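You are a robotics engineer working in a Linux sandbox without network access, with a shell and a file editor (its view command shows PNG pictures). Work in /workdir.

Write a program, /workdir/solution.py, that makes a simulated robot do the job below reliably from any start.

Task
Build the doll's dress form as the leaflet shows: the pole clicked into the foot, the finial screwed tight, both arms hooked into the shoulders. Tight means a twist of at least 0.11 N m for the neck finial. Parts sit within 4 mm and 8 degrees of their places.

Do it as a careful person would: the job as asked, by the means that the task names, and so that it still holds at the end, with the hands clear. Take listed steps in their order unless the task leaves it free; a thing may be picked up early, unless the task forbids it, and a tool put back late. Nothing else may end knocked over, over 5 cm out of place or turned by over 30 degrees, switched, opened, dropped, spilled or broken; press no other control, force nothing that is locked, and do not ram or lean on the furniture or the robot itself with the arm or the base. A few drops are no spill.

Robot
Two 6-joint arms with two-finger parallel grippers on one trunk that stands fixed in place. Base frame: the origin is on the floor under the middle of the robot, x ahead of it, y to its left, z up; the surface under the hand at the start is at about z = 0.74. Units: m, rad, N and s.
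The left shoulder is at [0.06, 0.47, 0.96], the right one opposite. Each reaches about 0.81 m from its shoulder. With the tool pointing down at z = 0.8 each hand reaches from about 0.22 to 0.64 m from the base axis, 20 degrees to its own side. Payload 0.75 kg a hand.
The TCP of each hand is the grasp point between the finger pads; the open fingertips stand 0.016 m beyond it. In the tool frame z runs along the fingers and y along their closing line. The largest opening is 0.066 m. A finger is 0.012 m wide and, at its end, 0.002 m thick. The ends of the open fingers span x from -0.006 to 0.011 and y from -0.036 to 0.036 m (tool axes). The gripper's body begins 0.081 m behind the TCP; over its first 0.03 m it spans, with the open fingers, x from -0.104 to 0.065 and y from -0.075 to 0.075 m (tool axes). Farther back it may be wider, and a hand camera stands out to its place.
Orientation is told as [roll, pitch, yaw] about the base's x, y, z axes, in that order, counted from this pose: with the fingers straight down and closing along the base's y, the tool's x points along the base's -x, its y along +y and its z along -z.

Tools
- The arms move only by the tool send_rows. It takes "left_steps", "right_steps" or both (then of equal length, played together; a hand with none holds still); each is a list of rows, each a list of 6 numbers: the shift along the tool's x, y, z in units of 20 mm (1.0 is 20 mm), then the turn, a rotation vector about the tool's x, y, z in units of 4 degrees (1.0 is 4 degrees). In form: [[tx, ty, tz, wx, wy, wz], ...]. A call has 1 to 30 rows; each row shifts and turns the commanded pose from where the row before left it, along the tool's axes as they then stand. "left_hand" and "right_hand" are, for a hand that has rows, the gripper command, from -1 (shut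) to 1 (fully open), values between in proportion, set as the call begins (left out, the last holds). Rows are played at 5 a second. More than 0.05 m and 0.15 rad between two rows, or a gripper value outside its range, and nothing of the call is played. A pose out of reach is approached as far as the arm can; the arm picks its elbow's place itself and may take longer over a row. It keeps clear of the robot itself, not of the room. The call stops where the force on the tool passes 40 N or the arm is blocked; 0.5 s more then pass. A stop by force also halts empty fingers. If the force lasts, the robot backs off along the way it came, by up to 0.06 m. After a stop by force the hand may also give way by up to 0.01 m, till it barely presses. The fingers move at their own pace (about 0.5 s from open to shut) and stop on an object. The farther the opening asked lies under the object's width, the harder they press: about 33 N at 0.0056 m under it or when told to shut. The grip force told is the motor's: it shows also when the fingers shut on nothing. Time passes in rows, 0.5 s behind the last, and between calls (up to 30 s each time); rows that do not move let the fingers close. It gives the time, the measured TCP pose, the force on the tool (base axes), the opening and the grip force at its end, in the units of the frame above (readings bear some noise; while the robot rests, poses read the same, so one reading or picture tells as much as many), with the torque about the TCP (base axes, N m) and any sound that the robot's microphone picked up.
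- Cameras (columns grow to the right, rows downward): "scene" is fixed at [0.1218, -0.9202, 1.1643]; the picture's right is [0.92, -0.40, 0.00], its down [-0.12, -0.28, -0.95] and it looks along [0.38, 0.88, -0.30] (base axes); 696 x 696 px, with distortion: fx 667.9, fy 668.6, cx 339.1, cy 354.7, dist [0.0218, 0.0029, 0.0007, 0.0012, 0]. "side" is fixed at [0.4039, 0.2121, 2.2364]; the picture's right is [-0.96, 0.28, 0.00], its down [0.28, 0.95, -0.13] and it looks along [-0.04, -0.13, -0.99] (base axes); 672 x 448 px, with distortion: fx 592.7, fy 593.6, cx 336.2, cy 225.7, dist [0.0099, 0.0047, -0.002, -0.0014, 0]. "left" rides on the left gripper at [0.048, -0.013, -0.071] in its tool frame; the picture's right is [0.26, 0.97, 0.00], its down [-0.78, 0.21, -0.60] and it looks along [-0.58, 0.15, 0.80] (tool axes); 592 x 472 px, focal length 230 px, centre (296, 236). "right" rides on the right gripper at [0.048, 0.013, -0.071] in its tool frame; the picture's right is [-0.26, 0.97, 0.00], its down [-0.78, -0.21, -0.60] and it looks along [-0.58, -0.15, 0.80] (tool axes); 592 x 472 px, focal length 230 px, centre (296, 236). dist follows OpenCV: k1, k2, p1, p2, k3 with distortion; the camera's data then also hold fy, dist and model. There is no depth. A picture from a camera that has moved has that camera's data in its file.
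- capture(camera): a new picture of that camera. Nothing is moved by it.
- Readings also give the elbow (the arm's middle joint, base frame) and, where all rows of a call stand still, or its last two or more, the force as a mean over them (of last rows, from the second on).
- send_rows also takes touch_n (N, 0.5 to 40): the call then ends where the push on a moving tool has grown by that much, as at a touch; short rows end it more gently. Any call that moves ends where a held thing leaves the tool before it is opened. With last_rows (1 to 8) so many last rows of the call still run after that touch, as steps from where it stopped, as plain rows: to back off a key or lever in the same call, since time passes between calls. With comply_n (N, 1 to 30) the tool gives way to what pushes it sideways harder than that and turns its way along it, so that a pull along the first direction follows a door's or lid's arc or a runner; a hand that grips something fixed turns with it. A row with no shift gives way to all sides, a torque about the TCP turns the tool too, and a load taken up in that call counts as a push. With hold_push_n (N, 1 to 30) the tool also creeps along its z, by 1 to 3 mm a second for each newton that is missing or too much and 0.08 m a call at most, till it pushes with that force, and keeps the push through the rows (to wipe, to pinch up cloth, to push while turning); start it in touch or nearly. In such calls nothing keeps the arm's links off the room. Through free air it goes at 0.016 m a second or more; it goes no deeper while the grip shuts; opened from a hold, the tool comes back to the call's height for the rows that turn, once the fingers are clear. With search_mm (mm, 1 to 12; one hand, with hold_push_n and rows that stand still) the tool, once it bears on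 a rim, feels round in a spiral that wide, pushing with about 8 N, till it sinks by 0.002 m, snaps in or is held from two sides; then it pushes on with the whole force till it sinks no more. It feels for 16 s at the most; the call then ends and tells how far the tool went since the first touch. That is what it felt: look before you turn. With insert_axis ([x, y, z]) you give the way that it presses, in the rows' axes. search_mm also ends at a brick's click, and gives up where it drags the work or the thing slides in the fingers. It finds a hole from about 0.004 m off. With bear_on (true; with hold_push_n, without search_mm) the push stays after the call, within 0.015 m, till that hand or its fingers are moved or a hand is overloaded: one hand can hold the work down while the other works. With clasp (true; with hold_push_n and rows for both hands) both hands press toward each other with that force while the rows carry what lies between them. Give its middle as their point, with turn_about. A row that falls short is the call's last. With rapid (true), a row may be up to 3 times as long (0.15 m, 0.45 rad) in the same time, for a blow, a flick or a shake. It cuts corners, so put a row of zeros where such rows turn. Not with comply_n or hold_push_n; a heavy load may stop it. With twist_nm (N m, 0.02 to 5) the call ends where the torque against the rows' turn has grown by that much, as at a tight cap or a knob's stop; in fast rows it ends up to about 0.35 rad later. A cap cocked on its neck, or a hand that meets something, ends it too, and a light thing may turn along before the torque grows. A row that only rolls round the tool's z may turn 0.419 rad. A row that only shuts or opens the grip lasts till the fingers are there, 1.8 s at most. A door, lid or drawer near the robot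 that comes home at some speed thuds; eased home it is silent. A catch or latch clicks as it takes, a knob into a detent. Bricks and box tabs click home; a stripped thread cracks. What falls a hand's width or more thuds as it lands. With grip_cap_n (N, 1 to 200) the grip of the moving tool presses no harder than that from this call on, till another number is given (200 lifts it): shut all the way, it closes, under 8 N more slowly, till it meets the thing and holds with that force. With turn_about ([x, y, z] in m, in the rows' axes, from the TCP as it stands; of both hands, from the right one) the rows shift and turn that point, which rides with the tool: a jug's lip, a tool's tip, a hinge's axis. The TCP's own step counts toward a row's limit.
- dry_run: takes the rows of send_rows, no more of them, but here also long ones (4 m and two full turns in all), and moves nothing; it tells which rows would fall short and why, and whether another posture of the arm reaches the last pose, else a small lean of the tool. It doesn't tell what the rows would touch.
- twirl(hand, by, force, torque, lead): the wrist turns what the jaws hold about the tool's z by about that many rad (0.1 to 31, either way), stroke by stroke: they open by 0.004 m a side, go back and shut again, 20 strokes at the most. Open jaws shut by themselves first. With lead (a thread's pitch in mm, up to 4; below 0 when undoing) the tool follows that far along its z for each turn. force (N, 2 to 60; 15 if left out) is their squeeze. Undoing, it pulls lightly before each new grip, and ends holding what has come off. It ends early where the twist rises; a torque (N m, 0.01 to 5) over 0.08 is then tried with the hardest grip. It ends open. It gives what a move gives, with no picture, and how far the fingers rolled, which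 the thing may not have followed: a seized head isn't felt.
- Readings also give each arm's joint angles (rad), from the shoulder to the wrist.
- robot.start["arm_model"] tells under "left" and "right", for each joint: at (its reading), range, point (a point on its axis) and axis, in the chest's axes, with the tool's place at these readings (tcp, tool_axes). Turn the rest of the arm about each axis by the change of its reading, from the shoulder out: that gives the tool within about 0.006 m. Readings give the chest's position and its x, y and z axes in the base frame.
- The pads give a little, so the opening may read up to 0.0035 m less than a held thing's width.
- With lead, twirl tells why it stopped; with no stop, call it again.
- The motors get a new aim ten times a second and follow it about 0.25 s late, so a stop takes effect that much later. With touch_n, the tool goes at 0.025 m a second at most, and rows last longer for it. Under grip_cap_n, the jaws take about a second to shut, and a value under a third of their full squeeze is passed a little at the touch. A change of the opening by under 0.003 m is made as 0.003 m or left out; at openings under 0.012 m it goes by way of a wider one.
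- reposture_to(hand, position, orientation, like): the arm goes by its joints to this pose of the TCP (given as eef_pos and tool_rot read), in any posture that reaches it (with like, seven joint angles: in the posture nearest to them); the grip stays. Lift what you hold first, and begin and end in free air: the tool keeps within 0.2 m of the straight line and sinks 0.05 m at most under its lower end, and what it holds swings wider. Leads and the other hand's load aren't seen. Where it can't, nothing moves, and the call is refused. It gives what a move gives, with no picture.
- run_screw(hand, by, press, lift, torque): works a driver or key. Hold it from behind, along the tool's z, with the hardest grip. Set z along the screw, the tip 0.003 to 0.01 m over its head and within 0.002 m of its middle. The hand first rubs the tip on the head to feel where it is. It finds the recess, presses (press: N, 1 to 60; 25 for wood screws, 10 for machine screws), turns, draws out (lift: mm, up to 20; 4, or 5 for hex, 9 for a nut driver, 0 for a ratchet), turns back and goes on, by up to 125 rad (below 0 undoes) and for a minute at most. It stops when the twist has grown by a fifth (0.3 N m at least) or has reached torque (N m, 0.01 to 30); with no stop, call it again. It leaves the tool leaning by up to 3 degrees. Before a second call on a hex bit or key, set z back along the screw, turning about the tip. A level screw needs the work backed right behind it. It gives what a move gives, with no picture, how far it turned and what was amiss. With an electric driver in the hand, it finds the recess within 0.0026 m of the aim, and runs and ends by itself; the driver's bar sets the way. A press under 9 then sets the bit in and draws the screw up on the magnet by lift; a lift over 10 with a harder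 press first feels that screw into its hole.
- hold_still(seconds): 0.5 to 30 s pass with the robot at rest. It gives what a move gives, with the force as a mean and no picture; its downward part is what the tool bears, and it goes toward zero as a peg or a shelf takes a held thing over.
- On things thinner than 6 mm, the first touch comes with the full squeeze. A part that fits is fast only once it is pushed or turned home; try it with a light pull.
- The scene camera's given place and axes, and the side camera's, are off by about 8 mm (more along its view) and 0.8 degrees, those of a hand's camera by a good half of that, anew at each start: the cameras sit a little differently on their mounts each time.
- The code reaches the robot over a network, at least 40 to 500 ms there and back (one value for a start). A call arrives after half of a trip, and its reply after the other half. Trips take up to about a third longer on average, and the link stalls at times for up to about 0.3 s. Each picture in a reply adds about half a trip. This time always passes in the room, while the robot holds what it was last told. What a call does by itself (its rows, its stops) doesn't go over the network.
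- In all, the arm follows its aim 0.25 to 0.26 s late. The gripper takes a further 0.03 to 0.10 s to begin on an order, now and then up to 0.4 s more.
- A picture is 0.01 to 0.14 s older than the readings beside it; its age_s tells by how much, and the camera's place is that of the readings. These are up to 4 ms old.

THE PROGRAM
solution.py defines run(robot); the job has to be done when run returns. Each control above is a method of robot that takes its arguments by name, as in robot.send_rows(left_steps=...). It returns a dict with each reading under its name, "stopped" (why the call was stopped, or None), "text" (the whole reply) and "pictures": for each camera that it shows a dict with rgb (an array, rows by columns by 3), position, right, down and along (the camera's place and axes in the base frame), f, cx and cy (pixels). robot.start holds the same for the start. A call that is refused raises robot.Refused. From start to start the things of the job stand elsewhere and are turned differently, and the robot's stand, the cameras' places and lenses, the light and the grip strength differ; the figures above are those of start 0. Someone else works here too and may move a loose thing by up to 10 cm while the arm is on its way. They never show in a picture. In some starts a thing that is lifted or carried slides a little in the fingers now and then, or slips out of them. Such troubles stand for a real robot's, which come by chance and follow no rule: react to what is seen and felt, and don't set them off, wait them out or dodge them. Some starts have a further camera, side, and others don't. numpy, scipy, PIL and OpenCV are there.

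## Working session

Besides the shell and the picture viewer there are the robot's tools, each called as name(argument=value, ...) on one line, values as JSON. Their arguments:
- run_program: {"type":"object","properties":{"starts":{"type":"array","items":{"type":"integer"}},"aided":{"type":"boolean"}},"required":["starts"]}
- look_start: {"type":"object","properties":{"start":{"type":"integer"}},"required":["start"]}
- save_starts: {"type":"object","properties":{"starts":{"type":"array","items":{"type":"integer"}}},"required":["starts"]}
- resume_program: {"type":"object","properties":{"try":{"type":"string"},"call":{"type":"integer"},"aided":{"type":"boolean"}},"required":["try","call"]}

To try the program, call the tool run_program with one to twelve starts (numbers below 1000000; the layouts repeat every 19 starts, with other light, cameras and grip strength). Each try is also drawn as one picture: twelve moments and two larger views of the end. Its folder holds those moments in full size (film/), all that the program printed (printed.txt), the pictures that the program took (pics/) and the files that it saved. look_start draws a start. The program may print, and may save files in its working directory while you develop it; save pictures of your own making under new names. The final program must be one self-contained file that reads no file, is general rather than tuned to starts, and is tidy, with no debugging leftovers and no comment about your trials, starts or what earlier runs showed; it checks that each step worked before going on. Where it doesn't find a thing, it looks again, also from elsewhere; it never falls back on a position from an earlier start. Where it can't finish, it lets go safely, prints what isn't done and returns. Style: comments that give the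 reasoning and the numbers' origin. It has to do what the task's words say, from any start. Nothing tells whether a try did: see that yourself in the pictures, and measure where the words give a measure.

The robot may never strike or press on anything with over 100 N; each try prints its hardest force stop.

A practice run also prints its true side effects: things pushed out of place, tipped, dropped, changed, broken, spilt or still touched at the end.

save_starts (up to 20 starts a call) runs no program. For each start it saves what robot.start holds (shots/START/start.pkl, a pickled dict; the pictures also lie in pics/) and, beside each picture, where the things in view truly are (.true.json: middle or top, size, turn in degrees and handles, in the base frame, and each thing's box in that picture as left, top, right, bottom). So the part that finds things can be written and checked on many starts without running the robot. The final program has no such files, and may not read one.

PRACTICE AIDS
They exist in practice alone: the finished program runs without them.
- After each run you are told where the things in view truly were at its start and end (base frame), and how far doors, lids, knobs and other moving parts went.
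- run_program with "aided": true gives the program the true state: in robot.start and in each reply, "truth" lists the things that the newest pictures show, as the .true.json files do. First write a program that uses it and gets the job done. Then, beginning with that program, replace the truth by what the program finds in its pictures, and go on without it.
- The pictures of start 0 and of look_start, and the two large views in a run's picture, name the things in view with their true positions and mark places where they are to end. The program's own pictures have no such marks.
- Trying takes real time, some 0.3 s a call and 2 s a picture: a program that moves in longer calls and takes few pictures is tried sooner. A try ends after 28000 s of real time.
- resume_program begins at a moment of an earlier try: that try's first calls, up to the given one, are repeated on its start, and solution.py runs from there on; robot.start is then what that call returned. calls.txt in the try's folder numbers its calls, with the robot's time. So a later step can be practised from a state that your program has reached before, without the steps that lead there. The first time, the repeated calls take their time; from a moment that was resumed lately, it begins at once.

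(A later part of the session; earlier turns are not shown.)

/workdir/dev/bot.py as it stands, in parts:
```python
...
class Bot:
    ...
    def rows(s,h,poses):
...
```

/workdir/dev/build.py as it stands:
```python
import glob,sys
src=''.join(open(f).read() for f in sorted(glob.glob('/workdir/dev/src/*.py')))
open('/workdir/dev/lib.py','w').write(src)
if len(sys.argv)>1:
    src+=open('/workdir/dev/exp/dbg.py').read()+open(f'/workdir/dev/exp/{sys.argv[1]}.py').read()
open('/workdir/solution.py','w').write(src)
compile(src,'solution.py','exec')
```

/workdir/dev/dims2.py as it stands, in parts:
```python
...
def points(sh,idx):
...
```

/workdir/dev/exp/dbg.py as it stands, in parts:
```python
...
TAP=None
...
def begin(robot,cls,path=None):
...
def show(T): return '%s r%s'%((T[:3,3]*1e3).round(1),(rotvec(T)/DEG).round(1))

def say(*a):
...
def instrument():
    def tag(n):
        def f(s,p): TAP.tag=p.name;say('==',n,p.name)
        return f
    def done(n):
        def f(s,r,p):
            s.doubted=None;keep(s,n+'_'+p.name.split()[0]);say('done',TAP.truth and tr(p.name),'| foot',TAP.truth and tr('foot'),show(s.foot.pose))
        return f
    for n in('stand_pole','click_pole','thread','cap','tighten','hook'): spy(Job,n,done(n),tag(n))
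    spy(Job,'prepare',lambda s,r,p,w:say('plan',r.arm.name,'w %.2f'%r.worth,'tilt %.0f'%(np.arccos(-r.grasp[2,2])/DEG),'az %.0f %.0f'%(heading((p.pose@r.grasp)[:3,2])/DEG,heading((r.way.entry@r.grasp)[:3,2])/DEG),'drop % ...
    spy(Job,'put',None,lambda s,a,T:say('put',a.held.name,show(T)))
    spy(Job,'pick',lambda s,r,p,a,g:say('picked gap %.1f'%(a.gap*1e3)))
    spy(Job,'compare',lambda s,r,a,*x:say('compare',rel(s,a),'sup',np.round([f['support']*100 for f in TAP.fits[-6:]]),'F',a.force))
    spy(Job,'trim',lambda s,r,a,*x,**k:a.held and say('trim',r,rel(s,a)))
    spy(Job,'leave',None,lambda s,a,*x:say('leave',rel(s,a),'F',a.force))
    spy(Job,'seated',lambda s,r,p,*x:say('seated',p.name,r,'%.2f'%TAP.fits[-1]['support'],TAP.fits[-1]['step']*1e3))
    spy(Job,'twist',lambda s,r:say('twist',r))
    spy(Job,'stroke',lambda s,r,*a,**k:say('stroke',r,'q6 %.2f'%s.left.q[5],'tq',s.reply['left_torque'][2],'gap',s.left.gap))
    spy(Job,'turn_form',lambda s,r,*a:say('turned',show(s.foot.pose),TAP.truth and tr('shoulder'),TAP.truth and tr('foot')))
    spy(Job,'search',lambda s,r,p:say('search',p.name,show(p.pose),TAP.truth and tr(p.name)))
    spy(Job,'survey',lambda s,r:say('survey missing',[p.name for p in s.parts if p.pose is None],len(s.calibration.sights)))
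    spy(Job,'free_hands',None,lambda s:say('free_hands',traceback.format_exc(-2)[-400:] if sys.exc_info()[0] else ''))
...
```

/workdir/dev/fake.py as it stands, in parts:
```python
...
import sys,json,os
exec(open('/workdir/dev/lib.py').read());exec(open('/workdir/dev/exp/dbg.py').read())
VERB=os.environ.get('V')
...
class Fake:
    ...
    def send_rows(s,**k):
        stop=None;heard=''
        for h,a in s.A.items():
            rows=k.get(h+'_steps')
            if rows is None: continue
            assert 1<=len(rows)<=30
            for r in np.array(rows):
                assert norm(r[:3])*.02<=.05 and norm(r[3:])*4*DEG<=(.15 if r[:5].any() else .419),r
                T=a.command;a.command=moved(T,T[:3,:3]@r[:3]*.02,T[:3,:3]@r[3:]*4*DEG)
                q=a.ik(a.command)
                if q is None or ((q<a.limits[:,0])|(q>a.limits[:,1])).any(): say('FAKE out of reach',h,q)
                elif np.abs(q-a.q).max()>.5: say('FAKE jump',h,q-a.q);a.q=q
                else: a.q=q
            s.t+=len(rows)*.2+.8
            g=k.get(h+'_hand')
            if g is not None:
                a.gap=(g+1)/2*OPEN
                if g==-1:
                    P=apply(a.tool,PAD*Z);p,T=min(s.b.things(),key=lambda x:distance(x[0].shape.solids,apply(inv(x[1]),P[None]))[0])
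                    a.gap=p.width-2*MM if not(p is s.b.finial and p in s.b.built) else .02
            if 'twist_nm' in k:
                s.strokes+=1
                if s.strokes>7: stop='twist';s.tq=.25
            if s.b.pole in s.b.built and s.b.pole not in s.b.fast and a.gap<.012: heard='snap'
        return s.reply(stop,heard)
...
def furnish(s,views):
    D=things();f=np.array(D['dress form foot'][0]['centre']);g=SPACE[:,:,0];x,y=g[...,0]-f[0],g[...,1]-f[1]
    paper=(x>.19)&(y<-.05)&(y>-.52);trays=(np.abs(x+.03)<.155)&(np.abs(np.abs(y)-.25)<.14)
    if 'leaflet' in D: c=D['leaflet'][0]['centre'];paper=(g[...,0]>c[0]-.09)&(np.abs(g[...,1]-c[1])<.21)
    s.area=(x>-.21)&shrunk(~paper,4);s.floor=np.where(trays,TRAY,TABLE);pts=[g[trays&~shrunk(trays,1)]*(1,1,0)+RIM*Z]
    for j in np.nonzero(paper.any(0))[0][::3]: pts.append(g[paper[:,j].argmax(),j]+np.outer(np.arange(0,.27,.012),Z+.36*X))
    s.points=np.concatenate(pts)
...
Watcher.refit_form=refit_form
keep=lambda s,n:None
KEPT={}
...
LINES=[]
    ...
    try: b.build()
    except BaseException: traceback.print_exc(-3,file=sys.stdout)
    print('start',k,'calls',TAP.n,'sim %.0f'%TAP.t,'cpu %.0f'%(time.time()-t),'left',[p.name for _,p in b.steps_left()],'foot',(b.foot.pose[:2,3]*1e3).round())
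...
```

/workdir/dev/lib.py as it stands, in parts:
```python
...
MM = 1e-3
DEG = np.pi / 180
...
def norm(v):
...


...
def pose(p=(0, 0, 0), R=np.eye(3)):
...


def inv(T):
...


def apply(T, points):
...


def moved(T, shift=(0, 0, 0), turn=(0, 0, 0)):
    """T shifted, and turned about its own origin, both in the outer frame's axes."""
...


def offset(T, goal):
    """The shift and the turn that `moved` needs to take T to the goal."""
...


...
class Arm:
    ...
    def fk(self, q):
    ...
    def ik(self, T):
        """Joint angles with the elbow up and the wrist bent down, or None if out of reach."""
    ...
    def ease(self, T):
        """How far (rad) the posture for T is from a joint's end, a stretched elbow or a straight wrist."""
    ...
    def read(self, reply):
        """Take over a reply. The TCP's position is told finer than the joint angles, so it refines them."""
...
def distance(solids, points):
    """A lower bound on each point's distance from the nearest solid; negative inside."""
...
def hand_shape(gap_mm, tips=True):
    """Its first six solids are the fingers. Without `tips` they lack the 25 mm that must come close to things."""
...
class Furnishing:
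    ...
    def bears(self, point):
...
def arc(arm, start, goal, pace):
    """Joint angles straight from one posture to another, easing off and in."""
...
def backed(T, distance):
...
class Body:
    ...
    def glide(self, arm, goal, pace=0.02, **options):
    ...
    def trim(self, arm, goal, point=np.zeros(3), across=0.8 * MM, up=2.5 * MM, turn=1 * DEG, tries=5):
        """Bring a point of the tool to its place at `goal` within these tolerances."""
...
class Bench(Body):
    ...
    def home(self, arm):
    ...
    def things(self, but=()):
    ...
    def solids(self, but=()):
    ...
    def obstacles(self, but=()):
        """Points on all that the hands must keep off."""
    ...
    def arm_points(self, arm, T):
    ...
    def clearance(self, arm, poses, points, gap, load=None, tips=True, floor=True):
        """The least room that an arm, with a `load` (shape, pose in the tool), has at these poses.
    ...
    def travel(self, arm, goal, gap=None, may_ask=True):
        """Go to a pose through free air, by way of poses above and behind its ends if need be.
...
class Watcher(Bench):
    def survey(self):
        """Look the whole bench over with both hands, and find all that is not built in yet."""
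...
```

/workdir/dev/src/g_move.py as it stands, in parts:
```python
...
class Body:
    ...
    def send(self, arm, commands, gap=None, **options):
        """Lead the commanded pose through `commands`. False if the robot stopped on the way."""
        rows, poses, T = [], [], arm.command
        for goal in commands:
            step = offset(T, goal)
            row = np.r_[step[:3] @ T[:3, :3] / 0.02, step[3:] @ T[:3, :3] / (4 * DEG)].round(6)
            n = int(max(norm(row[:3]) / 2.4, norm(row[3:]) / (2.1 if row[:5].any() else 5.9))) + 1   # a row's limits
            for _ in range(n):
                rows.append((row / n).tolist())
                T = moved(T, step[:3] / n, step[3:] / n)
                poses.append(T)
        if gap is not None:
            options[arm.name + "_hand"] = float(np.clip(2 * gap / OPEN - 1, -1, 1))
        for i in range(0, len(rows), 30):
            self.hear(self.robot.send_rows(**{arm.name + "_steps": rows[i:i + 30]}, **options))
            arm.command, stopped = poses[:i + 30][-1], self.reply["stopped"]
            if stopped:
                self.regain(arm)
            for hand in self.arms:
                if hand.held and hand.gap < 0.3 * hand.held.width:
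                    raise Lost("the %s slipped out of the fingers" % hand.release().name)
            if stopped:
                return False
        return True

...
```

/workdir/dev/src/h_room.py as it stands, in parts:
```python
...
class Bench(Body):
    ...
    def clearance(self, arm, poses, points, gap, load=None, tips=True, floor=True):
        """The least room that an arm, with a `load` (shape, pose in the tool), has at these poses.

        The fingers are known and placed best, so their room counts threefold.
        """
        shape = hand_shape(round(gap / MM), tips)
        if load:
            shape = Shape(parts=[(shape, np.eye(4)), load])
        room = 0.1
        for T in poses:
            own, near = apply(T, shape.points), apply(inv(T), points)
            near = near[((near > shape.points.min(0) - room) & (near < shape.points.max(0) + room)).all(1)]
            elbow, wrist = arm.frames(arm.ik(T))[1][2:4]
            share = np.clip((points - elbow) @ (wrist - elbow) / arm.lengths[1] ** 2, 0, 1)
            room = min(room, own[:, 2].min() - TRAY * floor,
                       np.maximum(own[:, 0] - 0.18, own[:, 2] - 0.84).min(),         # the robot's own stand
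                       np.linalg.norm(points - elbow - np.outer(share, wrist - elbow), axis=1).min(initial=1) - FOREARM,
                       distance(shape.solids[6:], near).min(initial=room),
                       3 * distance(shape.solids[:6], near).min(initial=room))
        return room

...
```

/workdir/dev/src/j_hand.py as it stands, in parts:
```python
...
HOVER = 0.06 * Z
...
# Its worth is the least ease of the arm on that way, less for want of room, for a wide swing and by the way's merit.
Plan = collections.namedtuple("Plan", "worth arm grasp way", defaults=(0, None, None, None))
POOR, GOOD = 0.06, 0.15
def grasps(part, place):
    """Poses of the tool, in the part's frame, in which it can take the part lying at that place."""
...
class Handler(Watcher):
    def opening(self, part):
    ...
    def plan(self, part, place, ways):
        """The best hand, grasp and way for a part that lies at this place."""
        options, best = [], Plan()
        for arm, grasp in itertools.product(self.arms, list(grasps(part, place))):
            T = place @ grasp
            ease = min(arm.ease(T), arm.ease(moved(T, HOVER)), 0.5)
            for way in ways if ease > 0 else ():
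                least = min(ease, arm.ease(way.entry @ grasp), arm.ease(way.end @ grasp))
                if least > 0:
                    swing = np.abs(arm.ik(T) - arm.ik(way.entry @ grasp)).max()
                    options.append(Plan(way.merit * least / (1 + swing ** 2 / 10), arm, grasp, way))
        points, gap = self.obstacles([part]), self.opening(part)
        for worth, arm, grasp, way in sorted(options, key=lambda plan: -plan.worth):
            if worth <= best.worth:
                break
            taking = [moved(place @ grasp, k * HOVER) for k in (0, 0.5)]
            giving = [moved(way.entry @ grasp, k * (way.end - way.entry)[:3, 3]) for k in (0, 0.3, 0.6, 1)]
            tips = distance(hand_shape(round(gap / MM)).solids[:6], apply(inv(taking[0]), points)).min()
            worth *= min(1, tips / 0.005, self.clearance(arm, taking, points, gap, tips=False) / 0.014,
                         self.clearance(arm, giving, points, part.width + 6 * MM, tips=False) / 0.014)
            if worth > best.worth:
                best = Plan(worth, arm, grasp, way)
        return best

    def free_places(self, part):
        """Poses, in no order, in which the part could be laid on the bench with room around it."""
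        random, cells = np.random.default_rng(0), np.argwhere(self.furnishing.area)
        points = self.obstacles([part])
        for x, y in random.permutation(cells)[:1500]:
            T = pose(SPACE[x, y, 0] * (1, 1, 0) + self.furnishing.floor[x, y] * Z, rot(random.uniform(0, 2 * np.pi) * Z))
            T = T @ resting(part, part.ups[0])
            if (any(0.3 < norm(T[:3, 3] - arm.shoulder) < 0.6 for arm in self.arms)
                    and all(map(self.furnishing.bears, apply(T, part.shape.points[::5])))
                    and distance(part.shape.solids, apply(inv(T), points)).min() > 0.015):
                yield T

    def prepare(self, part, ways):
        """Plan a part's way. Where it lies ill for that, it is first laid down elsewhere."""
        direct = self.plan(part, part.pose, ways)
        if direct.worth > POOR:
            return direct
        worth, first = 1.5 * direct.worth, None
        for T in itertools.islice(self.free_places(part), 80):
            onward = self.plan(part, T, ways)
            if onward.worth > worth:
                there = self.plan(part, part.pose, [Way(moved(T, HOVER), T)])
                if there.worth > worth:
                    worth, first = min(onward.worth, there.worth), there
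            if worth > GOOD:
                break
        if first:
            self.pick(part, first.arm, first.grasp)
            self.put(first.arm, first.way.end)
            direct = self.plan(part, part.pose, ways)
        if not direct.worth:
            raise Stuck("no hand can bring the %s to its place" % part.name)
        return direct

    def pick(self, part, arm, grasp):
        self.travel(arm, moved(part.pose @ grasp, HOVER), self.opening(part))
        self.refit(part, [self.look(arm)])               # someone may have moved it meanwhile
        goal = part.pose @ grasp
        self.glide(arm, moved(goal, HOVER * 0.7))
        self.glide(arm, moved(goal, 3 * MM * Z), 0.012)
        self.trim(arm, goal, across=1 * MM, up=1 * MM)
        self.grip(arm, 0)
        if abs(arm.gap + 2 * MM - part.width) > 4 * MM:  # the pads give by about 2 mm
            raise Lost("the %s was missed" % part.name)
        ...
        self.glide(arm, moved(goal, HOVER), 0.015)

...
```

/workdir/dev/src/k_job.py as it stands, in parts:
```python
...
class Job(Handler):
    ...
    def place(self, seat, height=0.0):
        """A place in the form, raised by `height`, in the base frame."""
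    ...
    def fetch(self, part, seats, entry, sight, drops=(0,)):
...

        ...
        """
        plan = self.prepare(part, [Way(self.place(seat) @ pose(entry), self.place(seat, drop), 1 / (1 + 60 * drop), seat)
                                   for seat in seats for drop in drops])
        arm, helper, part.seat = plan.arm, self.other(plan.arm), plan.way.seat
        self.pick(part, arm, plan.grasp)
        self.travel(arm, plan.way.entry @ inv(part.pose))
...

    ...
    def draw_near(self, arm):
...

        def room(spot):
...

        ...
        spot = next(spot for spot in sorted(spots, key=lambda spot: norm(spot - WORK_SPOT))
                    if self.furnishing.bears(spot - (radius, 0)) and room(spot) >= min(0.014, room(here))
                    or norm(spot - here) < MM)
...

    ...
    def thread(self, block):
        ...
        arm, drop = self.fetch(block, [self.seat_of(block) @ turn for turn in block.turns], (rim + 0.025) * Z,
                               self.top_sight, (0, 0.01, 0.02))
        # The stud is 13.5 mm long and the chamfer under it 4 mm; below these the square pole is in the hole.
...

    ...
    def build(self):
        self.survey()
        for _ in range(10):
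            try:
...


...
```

```bash
cd /workdir/dev && python3 - <<'E'
p='src/j_hand.py';s=open(p).read()
s=s.replace('"worth arm grasp way", defaults=(0, None, None, None))','"worth arm grasp way gap", defaults=(0, None, None, None, None))')
a=s.index("        points, gap = self.obstacles([part]), self.opening(part)");b=s.index("    def free_places")
s=s[:a]+'''        points = self.obstacles([part])
        for worth, arm, grasp, way, _ in sorted(options, key=lambda plan: -plan.worth):
            if worth <= best.worth:
                break
            # The fingers open less where little room is. They are wedges, so grazing a rim does no harm.
            near = apply(inv(place @ grasp), points[np.linalg.norm(points - place[:3, 3], axis=1) < 0.25])
            for gap in self.opening(part), part.width + 7 * MM:
                tips = distance(hand_shape(round(gap / MM)).solids[:6], near).min(initial=1)
                if tips > 4 * MM:
                    break
            worth *= min(1, (tips + 6 * MM) / 0.012)
            taking = [moved(place @ grasp, k * HOVER) for k in (0, 0.5)]
            giving = [moved(way.entry @ grasp, k * (way.end - way.entry)[:3, 3]) for k in (1, 0.6, 0.3, 0)]
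            for poses in giving[:1], taking, giving[1:]:
                if worth > best.worth:
                    worth *= min(1, self.clearance(arm, poses, points, gap, tips=False) / 0.012)
            if worth > best.worth:
                best = Plan(worth, arm, grasp, way, gap)
        return best

'''+s[b:]
s=s.replace("self.pick(part, first.arm, first.grasp)","self.pick(part, first)")
s=s.replace('''    def pick(self, part, arm, grasp):
        self.travel(arm, moved(part.pose @ grasp, HOVER), self.opening(part))''','''    def pick(self, part, plan):
        arm, grasp = plan.arm, plan.grasp
        self.travel(arm, moved(part.pose @ grasp, HOVER), plan.gap)''')
s=s.replace('''        self.glide(arm, moved(goal, HOVER * 0.7))
        self.glide(arm, moved(goal, 3 * MM * Z), 0.012)
''','''        self.glide(arm, moved(goal, HOVER * 0.6))
        self.trim(arm, moved(goal, HOVER * 0.6), across=1.5 * MM, up=5 * MM, turn=2 * DEG)
        self.glide(arm, moved(goal, 3 * MM * Z), 0.012)
''')
open(p,'w').write(s)
p='src/k_job.py';s=open(p).read()
s=s.replace("self.pick(part, arm, plan.grasp)","self.pick(part, plan)")
s=s.replace("(0, 0.01, 0.02))","(0, 0.012, 0.024, 0.036))").replace("1 / (1 + 60 * drop)","1 / (1 + 40 * drop)")
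open(p,'w').write(s)
p='exp/dbg.py';s=open(p).read()
s=s.replace("lambda s,r,p,a,g:say('picked gap %.1f'%(a.gap*1e3))","lambda s,r,p,a:say('picked gap %.1f'%(a.arm.gap*1e3),'from %.0f'%(a.gap*1e3))")
open(p,'w').write(s)
E
sed -i 's/for _ in range(10):$/for _ in range(10):/' src/k_job.py
python3 build.py full; sed -i "s/^keep=lambda s,n:None/keep=lambda s,n:None\nNT=[0]\ndef _ft(s):\n    if sys.exc_info()[0]:\n        print(' '.join(f.name+':'+str(f.lineno) for f in traceback.extract_tb(sys.exc_info()[2]) if f.name!='g'),TAP.tag);raise KeyError\nspy(Job,'free_hands',None,_ft)/; s/except BaseException: traceback.print_exc(-3,file=sys.stdout)/except KeyError: pass/" fake.py
(timeout 280 python3 -u fake.py $(seq 0 9) > /tmp/f1.txt 2>&1 & timeout 280 python3 -u fake.py $(seq 10 18) > /tmp/f2.txt 2>&1; wait); cat /tmp/f1.txt /tmp/f2.txt | cut -c1-250 | sed 's/calls.*cpu/cpu/'
```

```text
start 0 cpu 8 left [] foot [340.  70.]
r.18/80/180>90 r.37/60/80>90 PUT l.20/55/-51>-90 l.10/30/-90>-90d36 l.31/45/-90>-90 l.41/35/-115>-90 l.48/10/-90>-90 l.47/5/-90>-90 r.41/35/90>90 r.40/45/75>105 r.11/90/-76>90 r.11/90/-76>90
Trouble: the finial was missed.
build:1604 tighten:1489 stroke:1469 finial
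start 1 cpu 5 left ['finial', 'first arm', 'second arm'] foot [340.  44.]
r.29/70/180>-0 r.23/55/75>90 l.09/55/-90>-90 l.12/35/-142>-90d36 l.40/50/-90>-90 l.11/5/4>-90d12 l.47/20/-90>-90 l.39/10/28>-90 r.42/35/-33>15 r.46/40/-15>15
start 2 cpu 7 left [] foot [340.  44.]
r.22/75/180>-0 r.27/60/42>120 l.21/55/-90>-90 PUT l.17/35/-53>-90d36 l.32/50/-90>-90 l.38/35/-121>-90 l.35/25/-90>-90 l.41/10/-90>-90 r.34/25/11>30 r.40/35/-15>15 r.11/90/-76>90 r.11/90/-76>90
start 3 cpu 7 left [] foot [340.  44.]
r.29/70/180>-0 r.38/60/75>90 PUT l.34/55/-50>-90 l.11/35/-91>-90d36 l.39/50/-89>-90 l.09/35/-44>-90 l.48/15/-89>-90 l.46/10/-89>-90 r.44/35/73>105 r.46/40/-15>15 r.11/90/-76>90 r.12/90/-76>90
start 4 cpu 6 left [] foot [340.  44.]
r.29/70/180>-0 r.12/55/65>75 l.09/55/-90>-90 l.14/35/-107>-90d36 l.40/50/-90>-90 l.42/35/-80>-90 l.47/20/-90>-90 l.46/10/-90>-90 r.43/30/90>90 r.46/40/-15>15 r.11/90/-76>90 r.12/90/-76>90
start 5 cpu 11 left [] foot [340.  44.]
r.29/70/180>-0 r.23/60/-13>0 l.08/55/-90>-90 l.11/35/-145>-90d36 l.40/50/-90>-90 PUT l.20/5/-15>-90d12 l.47/20/-90>-90 l.46/10/-90>-90 r.44/35/61>105 r.46/40/-15>15 r.11/90/-76>90 r.12/90/-76>90
start 6 cpu 8 left [] foot [340.  44.]
r.29/70/180>-0 r.30/60/101>90 PUT l.22/55/-91>-90 PUT l.14/35/-91>-90d36 l.40/50/-90>-90 l.10/5/10>-90d12 l.47/20/-90>-90 l.46/10/-90>-90 r.43/30/90>90 r.46/40/-15>15 r.11/90/-76>90 r.12/90/-76>90
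Trouble: the finial was missed.
build:1604 tighten:1489 stroke:1469 finial
start 7 cpu 10 left ['finial', 'first arm', 'second arm'] foot [340.  45.]
r.34/65/180>-0 r.40/60/73>90 PUT l.29/55/-37>-90 PUT l.15/35/-37>-90d36 l.28/45/-90>-90 l.14/0/0>0d12 l.47/15/-90>-90 l.46/10/-90>-90 r.29/25/85>45 r.45/40/-15>15
start 8 cpu 8 left [] foot [340.  75.]
r.12/80/180>90 r.19/60/56>120 PUT l.22/55/-102>-90 l.10/35/-90>-90d36 l.37/50/-90>-90 l.11/0/0>0d12 l.47/10/-90>-90 l.46/5/-90>-90 r.29/35/-16>90 r.38/30/75>75 r.11/90/-76>90 r.11/90/-76>90
start 9 cpu 6 left [] foot [340.  44.]
r.22/75/180>-0 r.27/60/42>120 l.21/55/-90>-90 l.21/50/-115>-90d12 l.38/50/-90>-90 l.37/35/-115>-90 l.35/25/-90>-90 l.41/10/-90>-90 r.40/25/75>75 r.40/35/-15>15 r.11/90/-76>90 r.11/90/-76>90
start 10 cpu 18 left [] foot [340.  75.]
r.17/80/180>90 r.30/60/107>90 PUT l.33/55/-32>-90 PUT l.08/30/-83>-90d36 l.26/40/-90>-90d12 l.17/0/0>0d12 l.47/10/-90>-90 l.46/5/-90>-90 r.35/30/-5>60 r.42/35/90>90 r.10/85/-116>90 r.10/85/-116>90
start 11 cpu 8 left [] foot [340.  75.]
r.12/80/180>90 r.24/60/47>105 PUT l.21/55/-51>-90 l.09/35/-107>-90d36 l.37/50/-90>-90 l.18/0/0>0d12 l.47/10/-90>-90 l.46/5/-90>-90 r.35/35/-6>30 r.38/30/75>75 r.11/90/-76>90 r.11/90/-76>90
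Trouble: no free way for the right hand.
build:1604 thread:1436 fetch:1333 watch:1061 travel:1037 hip
start 12 cpu 3 left ['hip', 'lower disc', 'waist', 'upper disc', 'chest', 'shoulder', 'neck', 'finial', 'finial', 'first arm', 'second arm'] foot [340.  44.]
r.29/70/180>-0 r.34/60/-63>30 PUT l.22/55/-91>-90
start 13 cpu 7 left [] foot [385.  69.]
r.02/85/180>90 r.33/60/45>90 l.31/55/-90>-90 l.23/50/-98>-90d12 l.40/50/-90>-90 l.40/35/-91>-90 l.24/25/-90>-90 l.28/5/-93>-90 r.24/35/58>60 r.29/40/60>90 r.09/90/-76>90 r.09/90/-76>90
start 14 cpu 6 left [] foot [340.  44.]
r.29/70/180>-0 r.39/60/-50>30 l.06/55/-88>-90 l.13/35/-122>-90d36 l.29/45/-88>-90 l.39/35/-135>-90 l.48/15/-88>-90 l.46/10/-88>-90 r.36/30/-30>60 r.46/40/-15>15 r.11/90/-76>90 r.12/90/-76>90
Trouble: the finial is out of reach.
build:1604 tighten:1486 reach_ball:1460 over_ball:1456 finial
start 15 cpu 5 left ['finial', 'first arm', 'second arm'] foot [386.  44.]
r.13/80/180>-0 r.29/60/60>90 l.34/55/-90>-90 PUT l.16/45/-29>-90d24 l.38/50/-90>-90 l.13/15/21>-90d12 l.19/35/-90>-90 l.26/15/-90>-90 r.34/30/60>60 r.34/30/0>30
start 16 cpu 7 left [] foot [340.  44.]
r.29/70/180>-0 r.27/55/67>90 l.09/55/-90>-90 PUT l.15/35/-91>-90d36 l.40/50/-90>-90 l.19/35/-36>-90 l.47/20/-90>-90 l.46/10/-90>-90 r.43/30/90>90 r.46/40/-15>15 r.11/90/-76>90 r.12/90/-76>90
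start 17 cpu 8 left [] foot [340.  44.]
r.29/70/180>-0 r.38/60/-44>30 l.08/55/-90>-90 PUT l.16/35/-103>-90d36 l.30/50/-90>-90 l.41/35/-90>-90 l.47/20/-90>-90 l.46/10/-90>-90 r.44/40/-62>15 r.46/40/-15>15 r.11/90/-76>90 r.12/90/-76>90
start 18 cpu 8 left [] foot [340.  70.]
r.18/80/180>90 r.15/55/47>120 PUT l.20/55/-51>-90 l.10/30/-90>-90d36 l.40/50/-90>-90 l.27/35/-129>-90 l.48/10/-90>-90 l.47/5/-90>-90 r.40/30/-20>60 r.40/45/75>105 r.11/90/-76>90 r.11/90/-76>90
```

```bash
cd /workdir/dev && python3 - <<'E'
p='src/j_hand.py';s=open(p).read()
old='''            for poses in giving[:1], taking, giving[1:]:
                if worth > best.worth:
                    worth *= min(1, self.clearance(arm, poses, points, gap, tips=False) / 0.012)
'''
new='''            for poses, width in (giving, part.width + 6 * MM), (taking, gap):
                if worth > best.worth:
                    worth *= min(1, self.clearance(arm, poses, points, width, tips=False) / 0.012)
'''
assert old in s
s=s.replace(old,new)
open(p,'w').write(s)
p='src/k_job.py';s=open(p).read()
s=s.replace("self.furnishing.bears(spot - (radius, 0)) and room(spot) >= min(0.014, room(here))","self.furnishing.bears(spot - (0.6 * radius, 0)) and room(spot) >= min(0.012, room(here))")
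open(p,'w').write(s)
p='fake.py';s=open(p).read()
s=s.replace("if not(p is s.b.finial and p in s.b.built) else .02","if not(P[2]>1 and s.b.finial in s.b.built) else .02")
open(p,'w').write(s)
E
python3 build.py full; cat > /tmp/d1.py <<'E'
import sys
sys.argv=['x']
exec(open('/workdir/dev/fake.py').read())
np.set_printoptions(precision=2)
R=Fake(13);b,_=begin(R,Job);R.b=b;b.survey()
b.foot.pose = max((b.foot.pose @ turn for turn in b.foot.turns), key=lambda T: T[1, 0])
p=b.pole;a=b.right
print(show(p.pose))
for g in grasps(p,p.pose):
    T=p.pose@g
    if np.arccos(-g[2,2])>60*DEG and abs(T[2,1])<.1:
        print('%.0f'%(np.arccos(-g[2,2])/DEG),'%.2f %.2f'%(a.ease(T),a.ease(moved(T,HOVER))),a.ik(T),[round(a.ease(b.place(moved(t,.058*Z))@g),2) for t in p.turns],[round(b.left.ease(b.place(moved(t,.058*Z))@g),2) for t in p.turns],'%.3f'%b.clearance(a,[T],b.obstacles([p]),.03,tips=False))
R=Fake(12);b,_=begin(R,Job);R.b=b
for a in b.arms: a.droop*=0
_t=Bench.travel
def t(s,arm,goal,gap=None,may_ask=True):
    try: return _t(s,arm,goal,gap,may_ask)
    except Stuck:
        other=s.other(arm);load=arm.held and (arm.held.shape, arm.held.pose)
        points = np.r_[s.obstacles([arm.held]), s.arm_points(other, other.tool)]
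        print('start',show(arm.tool),arm.q,'goal',show(goal),arm.ik(goal),s.clearance(arm,[arm.tool],points,arm.gap,load),s.clearance(arm,[goal],points,arm.gap,load))
        for T in (moved(goal,.06*Z),backed(goal,.07),s.home(arm),moved(arm.tool,.06*Z),backed(arm.tool,.07)): print(arm.ease(T),s.clearance(arm,[T],points,arm.gap,load))
        print([round(s.clearance(arm,[arm.fk(q)],points,arm.gap,load)*1e3) for q in arc(arm,arm.tool,s.home(arm),.025)])
        print([round(s.clearance(arm,[arm.fk(q)],points,arm.gap,load)*1e3) for q in arc(arm,s.home(arm),goal,.025)])
        print(show(other.tool))
        sys.exit()
Bench.travel=t
b.build()
E
python3 /tmp/d1.py
```

```text
[373. -90. 762.] r[ 0. 90.  0.]Traceback (most recent call last):
  File "/tmp/d1.py", line 12, in <module>
    print('%.0f'%(np.arccos(-g[2,2])/DEG),'%.2f %.2f'%(a.ease(T),a.ease(moved(T,HOVER))),a.ik(T),[round(a.ease(b.place(moved(t,.058*Z))@g),2) for t in p.turns],[round(b.left.ease(b.place(moved(t,.058*Z))@g),2) for t in p.turns],'%.3f'%b.clearance(a,[T],b.obstacles([p]),.03,tips=False))
                                                                                                                                                                                                                                           ~~~~~~~~~~~^^^^^^^^^^^^^^^^^^^^^^^^^^^^^^^^^^^^^^^
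  File "<string>", line 994, in clearance
  File "<string>", line 133, in frames
TypeError: 'NoneType' object is not subscriptable
```

```bash
cd /workdir/dev && python3 - <<'E'
p='src/h_room.py';s=open(p).read()
old='''        for T in poses:
            own, near'''
new='''        for T in poses:
            if arm.ik(T) is None:
                return -1.0
            own, near'''
assert old in s
s=s.replace(old,new)
open(p,'w').write(s)
E
python3 build.py full; python3 /tmp/d1.py
```

```text
[373. -90. 762.] r[ 0. 90.  0.]
65 -1.00 -1.00 None [np.float64(0.2), -1.0, -1.0, np.float64(0.04)] [-1.0, -1.0, np.float64(0.46), np.float64(0.54)] -1.000
70 -1.00 -1.00 None [np.float64(0.2), -1.0, -1.0, np.float64(0.06)] [-1.0, -1.0, np.float64(0.45), np.float64(0.52)] -1.000
75 -1.00 -1.00 None [np.float64(0.19), -1.0, -1.0, np.float64(0.06)] [-1.0, -1.0, np.float64(0.42), np.float64(0.49)] -1.000
80 -0.06 -1.00 [0.68 1.28 0.36 0.11 1.64 0.68] [np.float64(0.17), -1.0, -1.0, np.float64(0.05)] [-1.0, -1.0, np.float64(0.39), np.float64(0.46)] 0.033
85 0.09 0.16 [0.7  1.13 0.66 0.06 1.42 0.69] [np.float64(0.15), -1.0, -1.0, np.float64(0.02)] [-1.0, -1.0, np.float64(0.36), np.float64(0.43)] 0.034
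90 0.18 0.26 [0.72 1.05 0.82 0.   1.27 0.72] [np.float64(0.11), -1.0, -1.0, np.float64(-0.01)] [-1.0, -1.0, np.float64(0.32), np.float64(0.39)] 0.035
start [286.9  16.6 836.1] r[-30.8 118.   16.8] [ 1.38  0.61  1.84 -1.71  0.73  2.31] goal [ 268.   -16.7 1071.8] r[-36.5 115.6  21. ] [ 1.39  0.04  1.82 -1.11  0.74  1.43] -0.008026474705109421 0.04360837439024516
0.6962311737972378 0.08297994257310319
0.752155793621907 0.1
0.8490310279832349 0.1
0.5714244698498544 0.021701050853851517
0.6571052511690001 0.013160833218343493
[-3, 3, 10, 18, 25, 16, 13, 11, 10, 23, 40, 58, 59, 62, 73, 92, 100, 100, 100, 100, 100, 100, 100, 100, 100, 100, 100, 100]
[100, 100, 100, 100, 100, 100, 100, 86, 62, 49, 52, 59, 52, 32, 39, 40, 44]
[ 321.4   33.8 1078.4] r[ 93.7  92.5 -51.9]
```

```bash
cd /workdir/dev && cat > /tmp/d1.py <<'E'
import sys
sys.argv=['x']
exec(open('/workdir/dev/fake.py').read())
np.set_printoptions(precision=2)
R=Fake(12);b,_=begin(R,Job);R.b=b
for a in b.arms: a.droop*=0
_t=Bench.travel
def t(s,arm,goal,gap=None,may_ask=True):
    try:
        r=_t(s,arm,goal,gap,may_ask)
        if TAP.tag in('sleeve','hip'): print(arm.name,show(goal),offset(goal,arm.tool)*1e3,arm.droop*1e3,arm.friction*1e3)
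        return r
    except Stuck:
        other=s.other(arm)
        for n,p in [('other',s.arm_points(other,other.tool)),('furn',s.furnishing.points)]+[(p.name,apply(T,p.shape.points)) for p,T in s.things()]: print(n,'%.3f'%s.clearance(arm,[arm.tool],p,arm.gap),end='; ')
        print(show(s.foot.pose),show(other.held.pose),LINES[-12:])
        sys.exit()
Bench.travel=t
b.build()
E
python3 /tmp/d1.py
```

```text
right [ 508.5 -416.1  840.5] r[ 64.8 105.7 -37.4] [-4.08 -6.14 -1.54  2.41  7.56 -6.46] [-12.23  16.98 -22.34   1.18  -2.69 -16.86] [0.04 1.64 1.13 0.32 0.5  0.05]
right [ 334.    45.4 1071.8] r[-31.3 116.8  18.1] [ -4.9    3.05   5.53   1.05 -12.5    0.3 ] [-14.44  19.78 -33.24   6.77  -4.16 -21.59] [0.04 1.39 1.13 0.05 0.5  0.05]
left [ 267.4  115.4 1071.8] r[ 36.5 115.6 -21. ] [ 0.98 -1.07  1.21  2.69 -4.28  5.71] [-6.61  0.9   0.95 -2.71 -2.77 -0.97] [0.31 0.28 0.14 0.05 0.5  0.35]
left [300.  194.2 839. ] r[-124.7  124.7    5.4] [-15.38  -2.31  -1.47   0.97  -1.69   4.49] [-12.61   6.9   -5.05  -2.91   3.23  -6.97] [0.31 2.08 1.13 0.05 0.5  0.05]
left [399.9 643.  834. ] r[-123.4  126.     5.3] [-17.88  14.2    0.32   3.64   3.38   0.2 ] [-35.59  23.51 -40.88  -0.04  20.96 -35.01] [0.04 2.38 0.14 0.05 0.06 0.05]
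left [385.3 661.1 830.2] r[ 95.3  93.3 -49.6] [-19.36  11.06  -3.38 -13.4  -23.29   6.16] [-23.59  36.57 -58.88   8.79  28.7  -17.01] [0.04 0.99 0.14 0.05 0.5  0.05]
left [ 340.2   57.6 1061.5] r[ 94.3  93.9 -48.5] [-18.79 -23.78  16.87 -37.75  23.95 -20.53] [ 14.67  36.59 -81.52  11.59  34.45  31.78] [0.04 0.28 1.13 0.05 0.06 0.38]
other -0.008; furn -0.008; foot -0.008; pole -0.008; sleeve -0.008; hip -0.008; lower disc -0.008; waist -0.008; upper disc -0.008; chest -0.008; shoulder -0.008; neck -0.008; finial -0.008; first arm -0.008; second arm -0.008; [340.4  49.5 740. ] r[ 0.   0.  90.1] [19.9 -0.  23.9] r[  -0.4 -125.1   -0.5] ['[54 106] plan right w 0.34 tilt 60 az -63 30 drop 0', '[64 126] picked gap 26.4 from 48', '[70 145] compare [ -2.43   1.59 244.64] r[ 0.02 -0.37 -0.08] sup [100. 100. 100. 100. 100. 100.] F [0 0 0]', '[72 148] trim True [ -0.53   0.3  239.49] r[ 0.03 -0.1  -0.04]', '[75 158] leave [-0.6  -3.   -3.67] r[-0.47  0.34 -0.53] F [0 0 0]', '[79 162] seated sleeve True 1.00 [0. 0. 0. 0. 0. 0.]', '[79 162] done [0.512, -0.423, 0.765] y-93 t0 | foot [0.43, 0.01, 0.754] y-90 t0 [340.4  49.5 740. ] r[ 0.   0.  90.1]', '[79 162] == thread hip', '[91 185] picked gap 53.8 from 66', '[91 185] put hip [400. 644. 740.] r[  0.    0.  -91.2]', '[97 199] plan left w 0.22 tilt 55 az -91 -90 drop 0', '[111 229] picked gap 53.8 from 66']
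```

```bash
cd /workdir/dev && python3 - <<'E'
p='src/g_move.py';s=open(p).read()
old=s[s.index("            row = np.r_[step[:3] @"):s.index("        if gap is not None:")]
new='''            roll = np.abs(np.r_[step[:3], np.cross(step[3:], T[:3, 2])]).max() < 1e-8
            n = int(max(norm(step[:3]) / 0.048, norm(step[3:]) / (0.41 if roll else 0.145))) + 1     # a row's limits
            for _ in range(n):
                rows.append((np.r_[step[:3] @ T[:3, :3] / 0.02, step[3:] @ T[:3, :3] / (4 * DEG)] / n).round(6).tolist())
                T = moved(T, step[:3] / n, step[3:] / n)
                poses.append(T)
'''
s=s.replace(old,new)
open(p,'w').write(s)
E
sed -i 's/s.area=(x>-.21)&/s.area=(x>-.21)\&(np.abs(y)<.58)\&/' fake.py
python3 build.py full
(timeout 280 python3 -u fake.py $(seq 0 9) > /tmp/f1.txt 2>&1 & timeout 280 python3 -u fake.py $(seq 10 18) > /tmp/f2.txt 2>&1; wait); cat /tmp/f1.txt /tmp/f2.txt | cut -c1-250 | sed 's/calls.*cpu/cpu/'
```

```text
start 0 cpu 8 left [] foot [340.  70.]
r.18/80/180>90 r.37/60/80>90 PUT l.21/55/-89>-90 l.10/30/-90>-90d36 l.31/45/-90>-90 l.41/35/-115>-90 l.48/10/-90>-90 l.47/5/-90>-90 r.41/35/90>90 r.40/45/75>105 r.21/75/-153>90 r.22/75/-153>90
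start 1 cpu 6 left [] foot [340.  50.]
r.29/70/180>-0 r.23/55/75>90 l.09/55/-90>-90 l.12/35/-142>-90d36 l.40/50/-90>-90 l.12/0/0>0d12 l.47/20/-90>-90 l.40/5/28>-90 r.38/35/-33>15 r.46/40/-15>15 r.20/80/-141>90 r.23/80/-141>90
start 2 cpu 7 left [] foot [340.  50.]
r.22/75/180>-0 r.26/60/42>120 l.21/55/-90>-90 PUT l.17/35/-104>-90d36 l.32/50/-90>-90 l.38/35/-121>-90 l.35/25/-90>-90 l.41/10/-90>-90 r.30/25/11>30 r.40/35/-15>15 r.19/85/-116>90 r.23/80/-141>90
start 3 cpu 8 left [] foot [340.  50.]
r.29/70/180>-0 r.37/60/75>90 PUT l.17/55/-107>-90 l.11/35/-91>-90d36 l.40/50/-89>-90 l.09/35/-44>-90 l.48/15/-89>-90 l.46/5/-89>-90 r.44/40/73>105 r.46/40/-15>15 r.20/80/-141>90 r.23/80/-141>90
start 4 cpu 7 left [] foot [340.  50.]
r.29/70/180>-0 r.11/55/65>75 l.09/55/-90>-90 l.14/35/-107>-90d36 l.40/50/-90>-90 l.42/35/-80>-90 l.47/20/-90>-90 l.47/5/-90>-90 r.43/30/90>90 r.46/40/-15>15 r.20/80/-141>90 r.23/80/-141>90
start 5 cpu 12 left [] foot [340.  50.]
r.29/70/180>-0 r.22/60/-13>-0 l.08/55/-90>-90 l.11/35/-145>-90d36 l.40/50/-90>-90 PUT l.16/0/0>0d12 l.47/20/-90>-90 l.47/5/-90>-90 r.44/40/61>105 r.46/40/-15>15 r.20/80/-141>90 r.23/80/-141>90
start 6 cpu 8 left [] foot [340.  50.]
r.29/70/180>-0 r.30/60/101>90 PUT l.24/55/-115>-90 PUT l.19/45/-141>-90d24 l.40/50/-90>-90 l.11/0/0>0d12 l.47/20/-90>-90 l.47/5/-90>-90 r.43/30/90>90 r.46/40/-15>15 r.21/80/-141>90 r.23/80/-141>90
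start 7 cpu 8 left [] foot [340.  50.]
r.34/65/180>-0 r.40/60/73>90 PUT l.17/55/50>-90 PUT l.15/35/-105>-90d36 l.29/45/-90>-90 l.16/0/0>0d12 l.47/15/-90>-90 l.46/10/-90>-90 r.29/30/85>45 r.45/40/-15>15 r.23/80/-141>90 r.24/80/-141>90
start 8 cpu 7 left [] foot [340.  70.]
r.12/80/180>90 r.20/60/56>120 PUT l.24/55/-87>-90 l.10/35/-90>-90d36 l.37/50/-90>-90 l.10/0/0>0d12 l.47/10/-90>-90 l.46/5/-90>-90 r.29/35/-16>90 r.38/30/75>75 r.22/75/-153>90 r.22/80/-141>90
start 9 cpu 6 left [] foot [340.  50.]
r.22/75/180>-0 r.26/60/42>120 l.21/55/-90>-90 l.21/50/-115>-90d12 l.38/50/-90>-90 l.37/35/-115>-90 l.35/25/-90>-90 l.41/10/-90>-90 r.40/25/75>75 r.40/35/-15>15 r.19/85/-116>90 r.23/80/-141>90
start 10 cpu 26 left [] foot [340.  70.]
r.17/80/180>90 r.31/60/107>90 PUT l.29/55/-91>-90 PUT l.16/35/-91>-90d36 l.26/40/-90>-90d12 l.17/0/0>0d12 l.47/10/-90>-90 l.46/5/-90>-90 r.35/30/-5>60 r.42/35/90>90 r.22/75/-153>90 r.23/75/-153>90
start 11 cpu 8 left [] foot [340.  70.]
r.12/80/180>90 r.24/55/-28>30 PUT l.20/55/-50>-90 l.09/35/-107>-90d36 l.37/50/-90>-90 l.18/0/0>0d12 l.47/10/-90>-90 l.46/5/-90>-90 r.35/35/-6>30 r.38/30/75>75 r.22/75/-153>90 r.22/80/-141>90
start 12 cpu 7 left [] foot [340.  50.]
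r.29/70/180>-0 r.34/60/-63>30 PUT l.24/55/-115>-90 l.13/35/-138>-90d36 l.31/50/-90>-90 l.41/35/-90>-90 l.47/20/-90>-90 l.47/5/-90>-90 r.41/25/-18>45 r.46/40/-15>15 r.20/80/-141>90 r.23/80/-141>90
start 13 cpu 6 left [] foot [360.  70.]
r.02/85/180>90 r.33/60/45>90 l.31/55/-90>-90 l.23/50/-98>-90d12 l.40/50/-90>-90 l.40/35/-91>-90 l.24/25/-90>-90 l.28/5/-93>-90 r.32/30/43>45 r.30/30/30>60 r.18/80/-141>90 r.18/85/-116>90
start 14 cpu 6 left [] foot [340.  50.]
r.29/70/180>-0 r.38/60/-50>30 l.06/55/-88>-90 l.13/35/-122>-90d36 l.29/45/-88>-90 l.40/35/-135>-90 l.48/15/-88>-90 l.46/10/-88>-90 r.36/30/-30>60 r.46/40/-15>15 r.20/80/-141>90 r.23/80/-141>90
start 15 cpu 6 left [] foot [360.  50.]
r.13/80/180>-0 r.29/60/60>90 l.34/55/-90>-90 PUT l.15/35/-145>-90d36 l.38/50/-90>-90 l.16/10/21>-90d12 l.18/35/-90>-90 l.26/15/-90>-90 r.33/30/60>60 r.34/25/30>60 r.18/90/-76>90 r.20/80/-141>90
start 16 cpu 8 left [] foot [340.  50.]
r.29/70/180>-0 r.27/55/67>90 l.09/55/-90>-90 PUT l.19/45/-141>-90d24 l.40/50/-90>-90 l.19/35/-36>-90 l.47/20/-90>-90 l.47/5/-90>-90 r.43/30/90>90 r.46/40/-15>15 r.20/80/-141>90 r.23/80/-141>90
start 17 cpu 11 left [] foot [340.  50.]
r.29/70/180>-0 r.38/60/-44>30 l.08/55/-90>-90 PUT l.18/35/-58>-90d36 l.31/50/-90>-90 l.41/35/-90>-90 l.47/20/-90>-90 l.47/5/-90>-90 r.44/40/-62>15 r.46/40/-15>15 r.20/80/-141>90 r.23/80/-141>90
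start 18 cpu 7 left [] foot [340.  70.]
r.18/80/180>90 r.15/55/47>120 PUT l.21/55/-89>-90 l.10/30/-90>-90d36 l.40/50/-90>-90 l.27/35/-129>-90 l.48/10/-90>-90 l.47/5/-90>-90 r.40/30/-20>60 r.40/45/75>105 r.21/75/-153>90 r.22/75/-153>90
```

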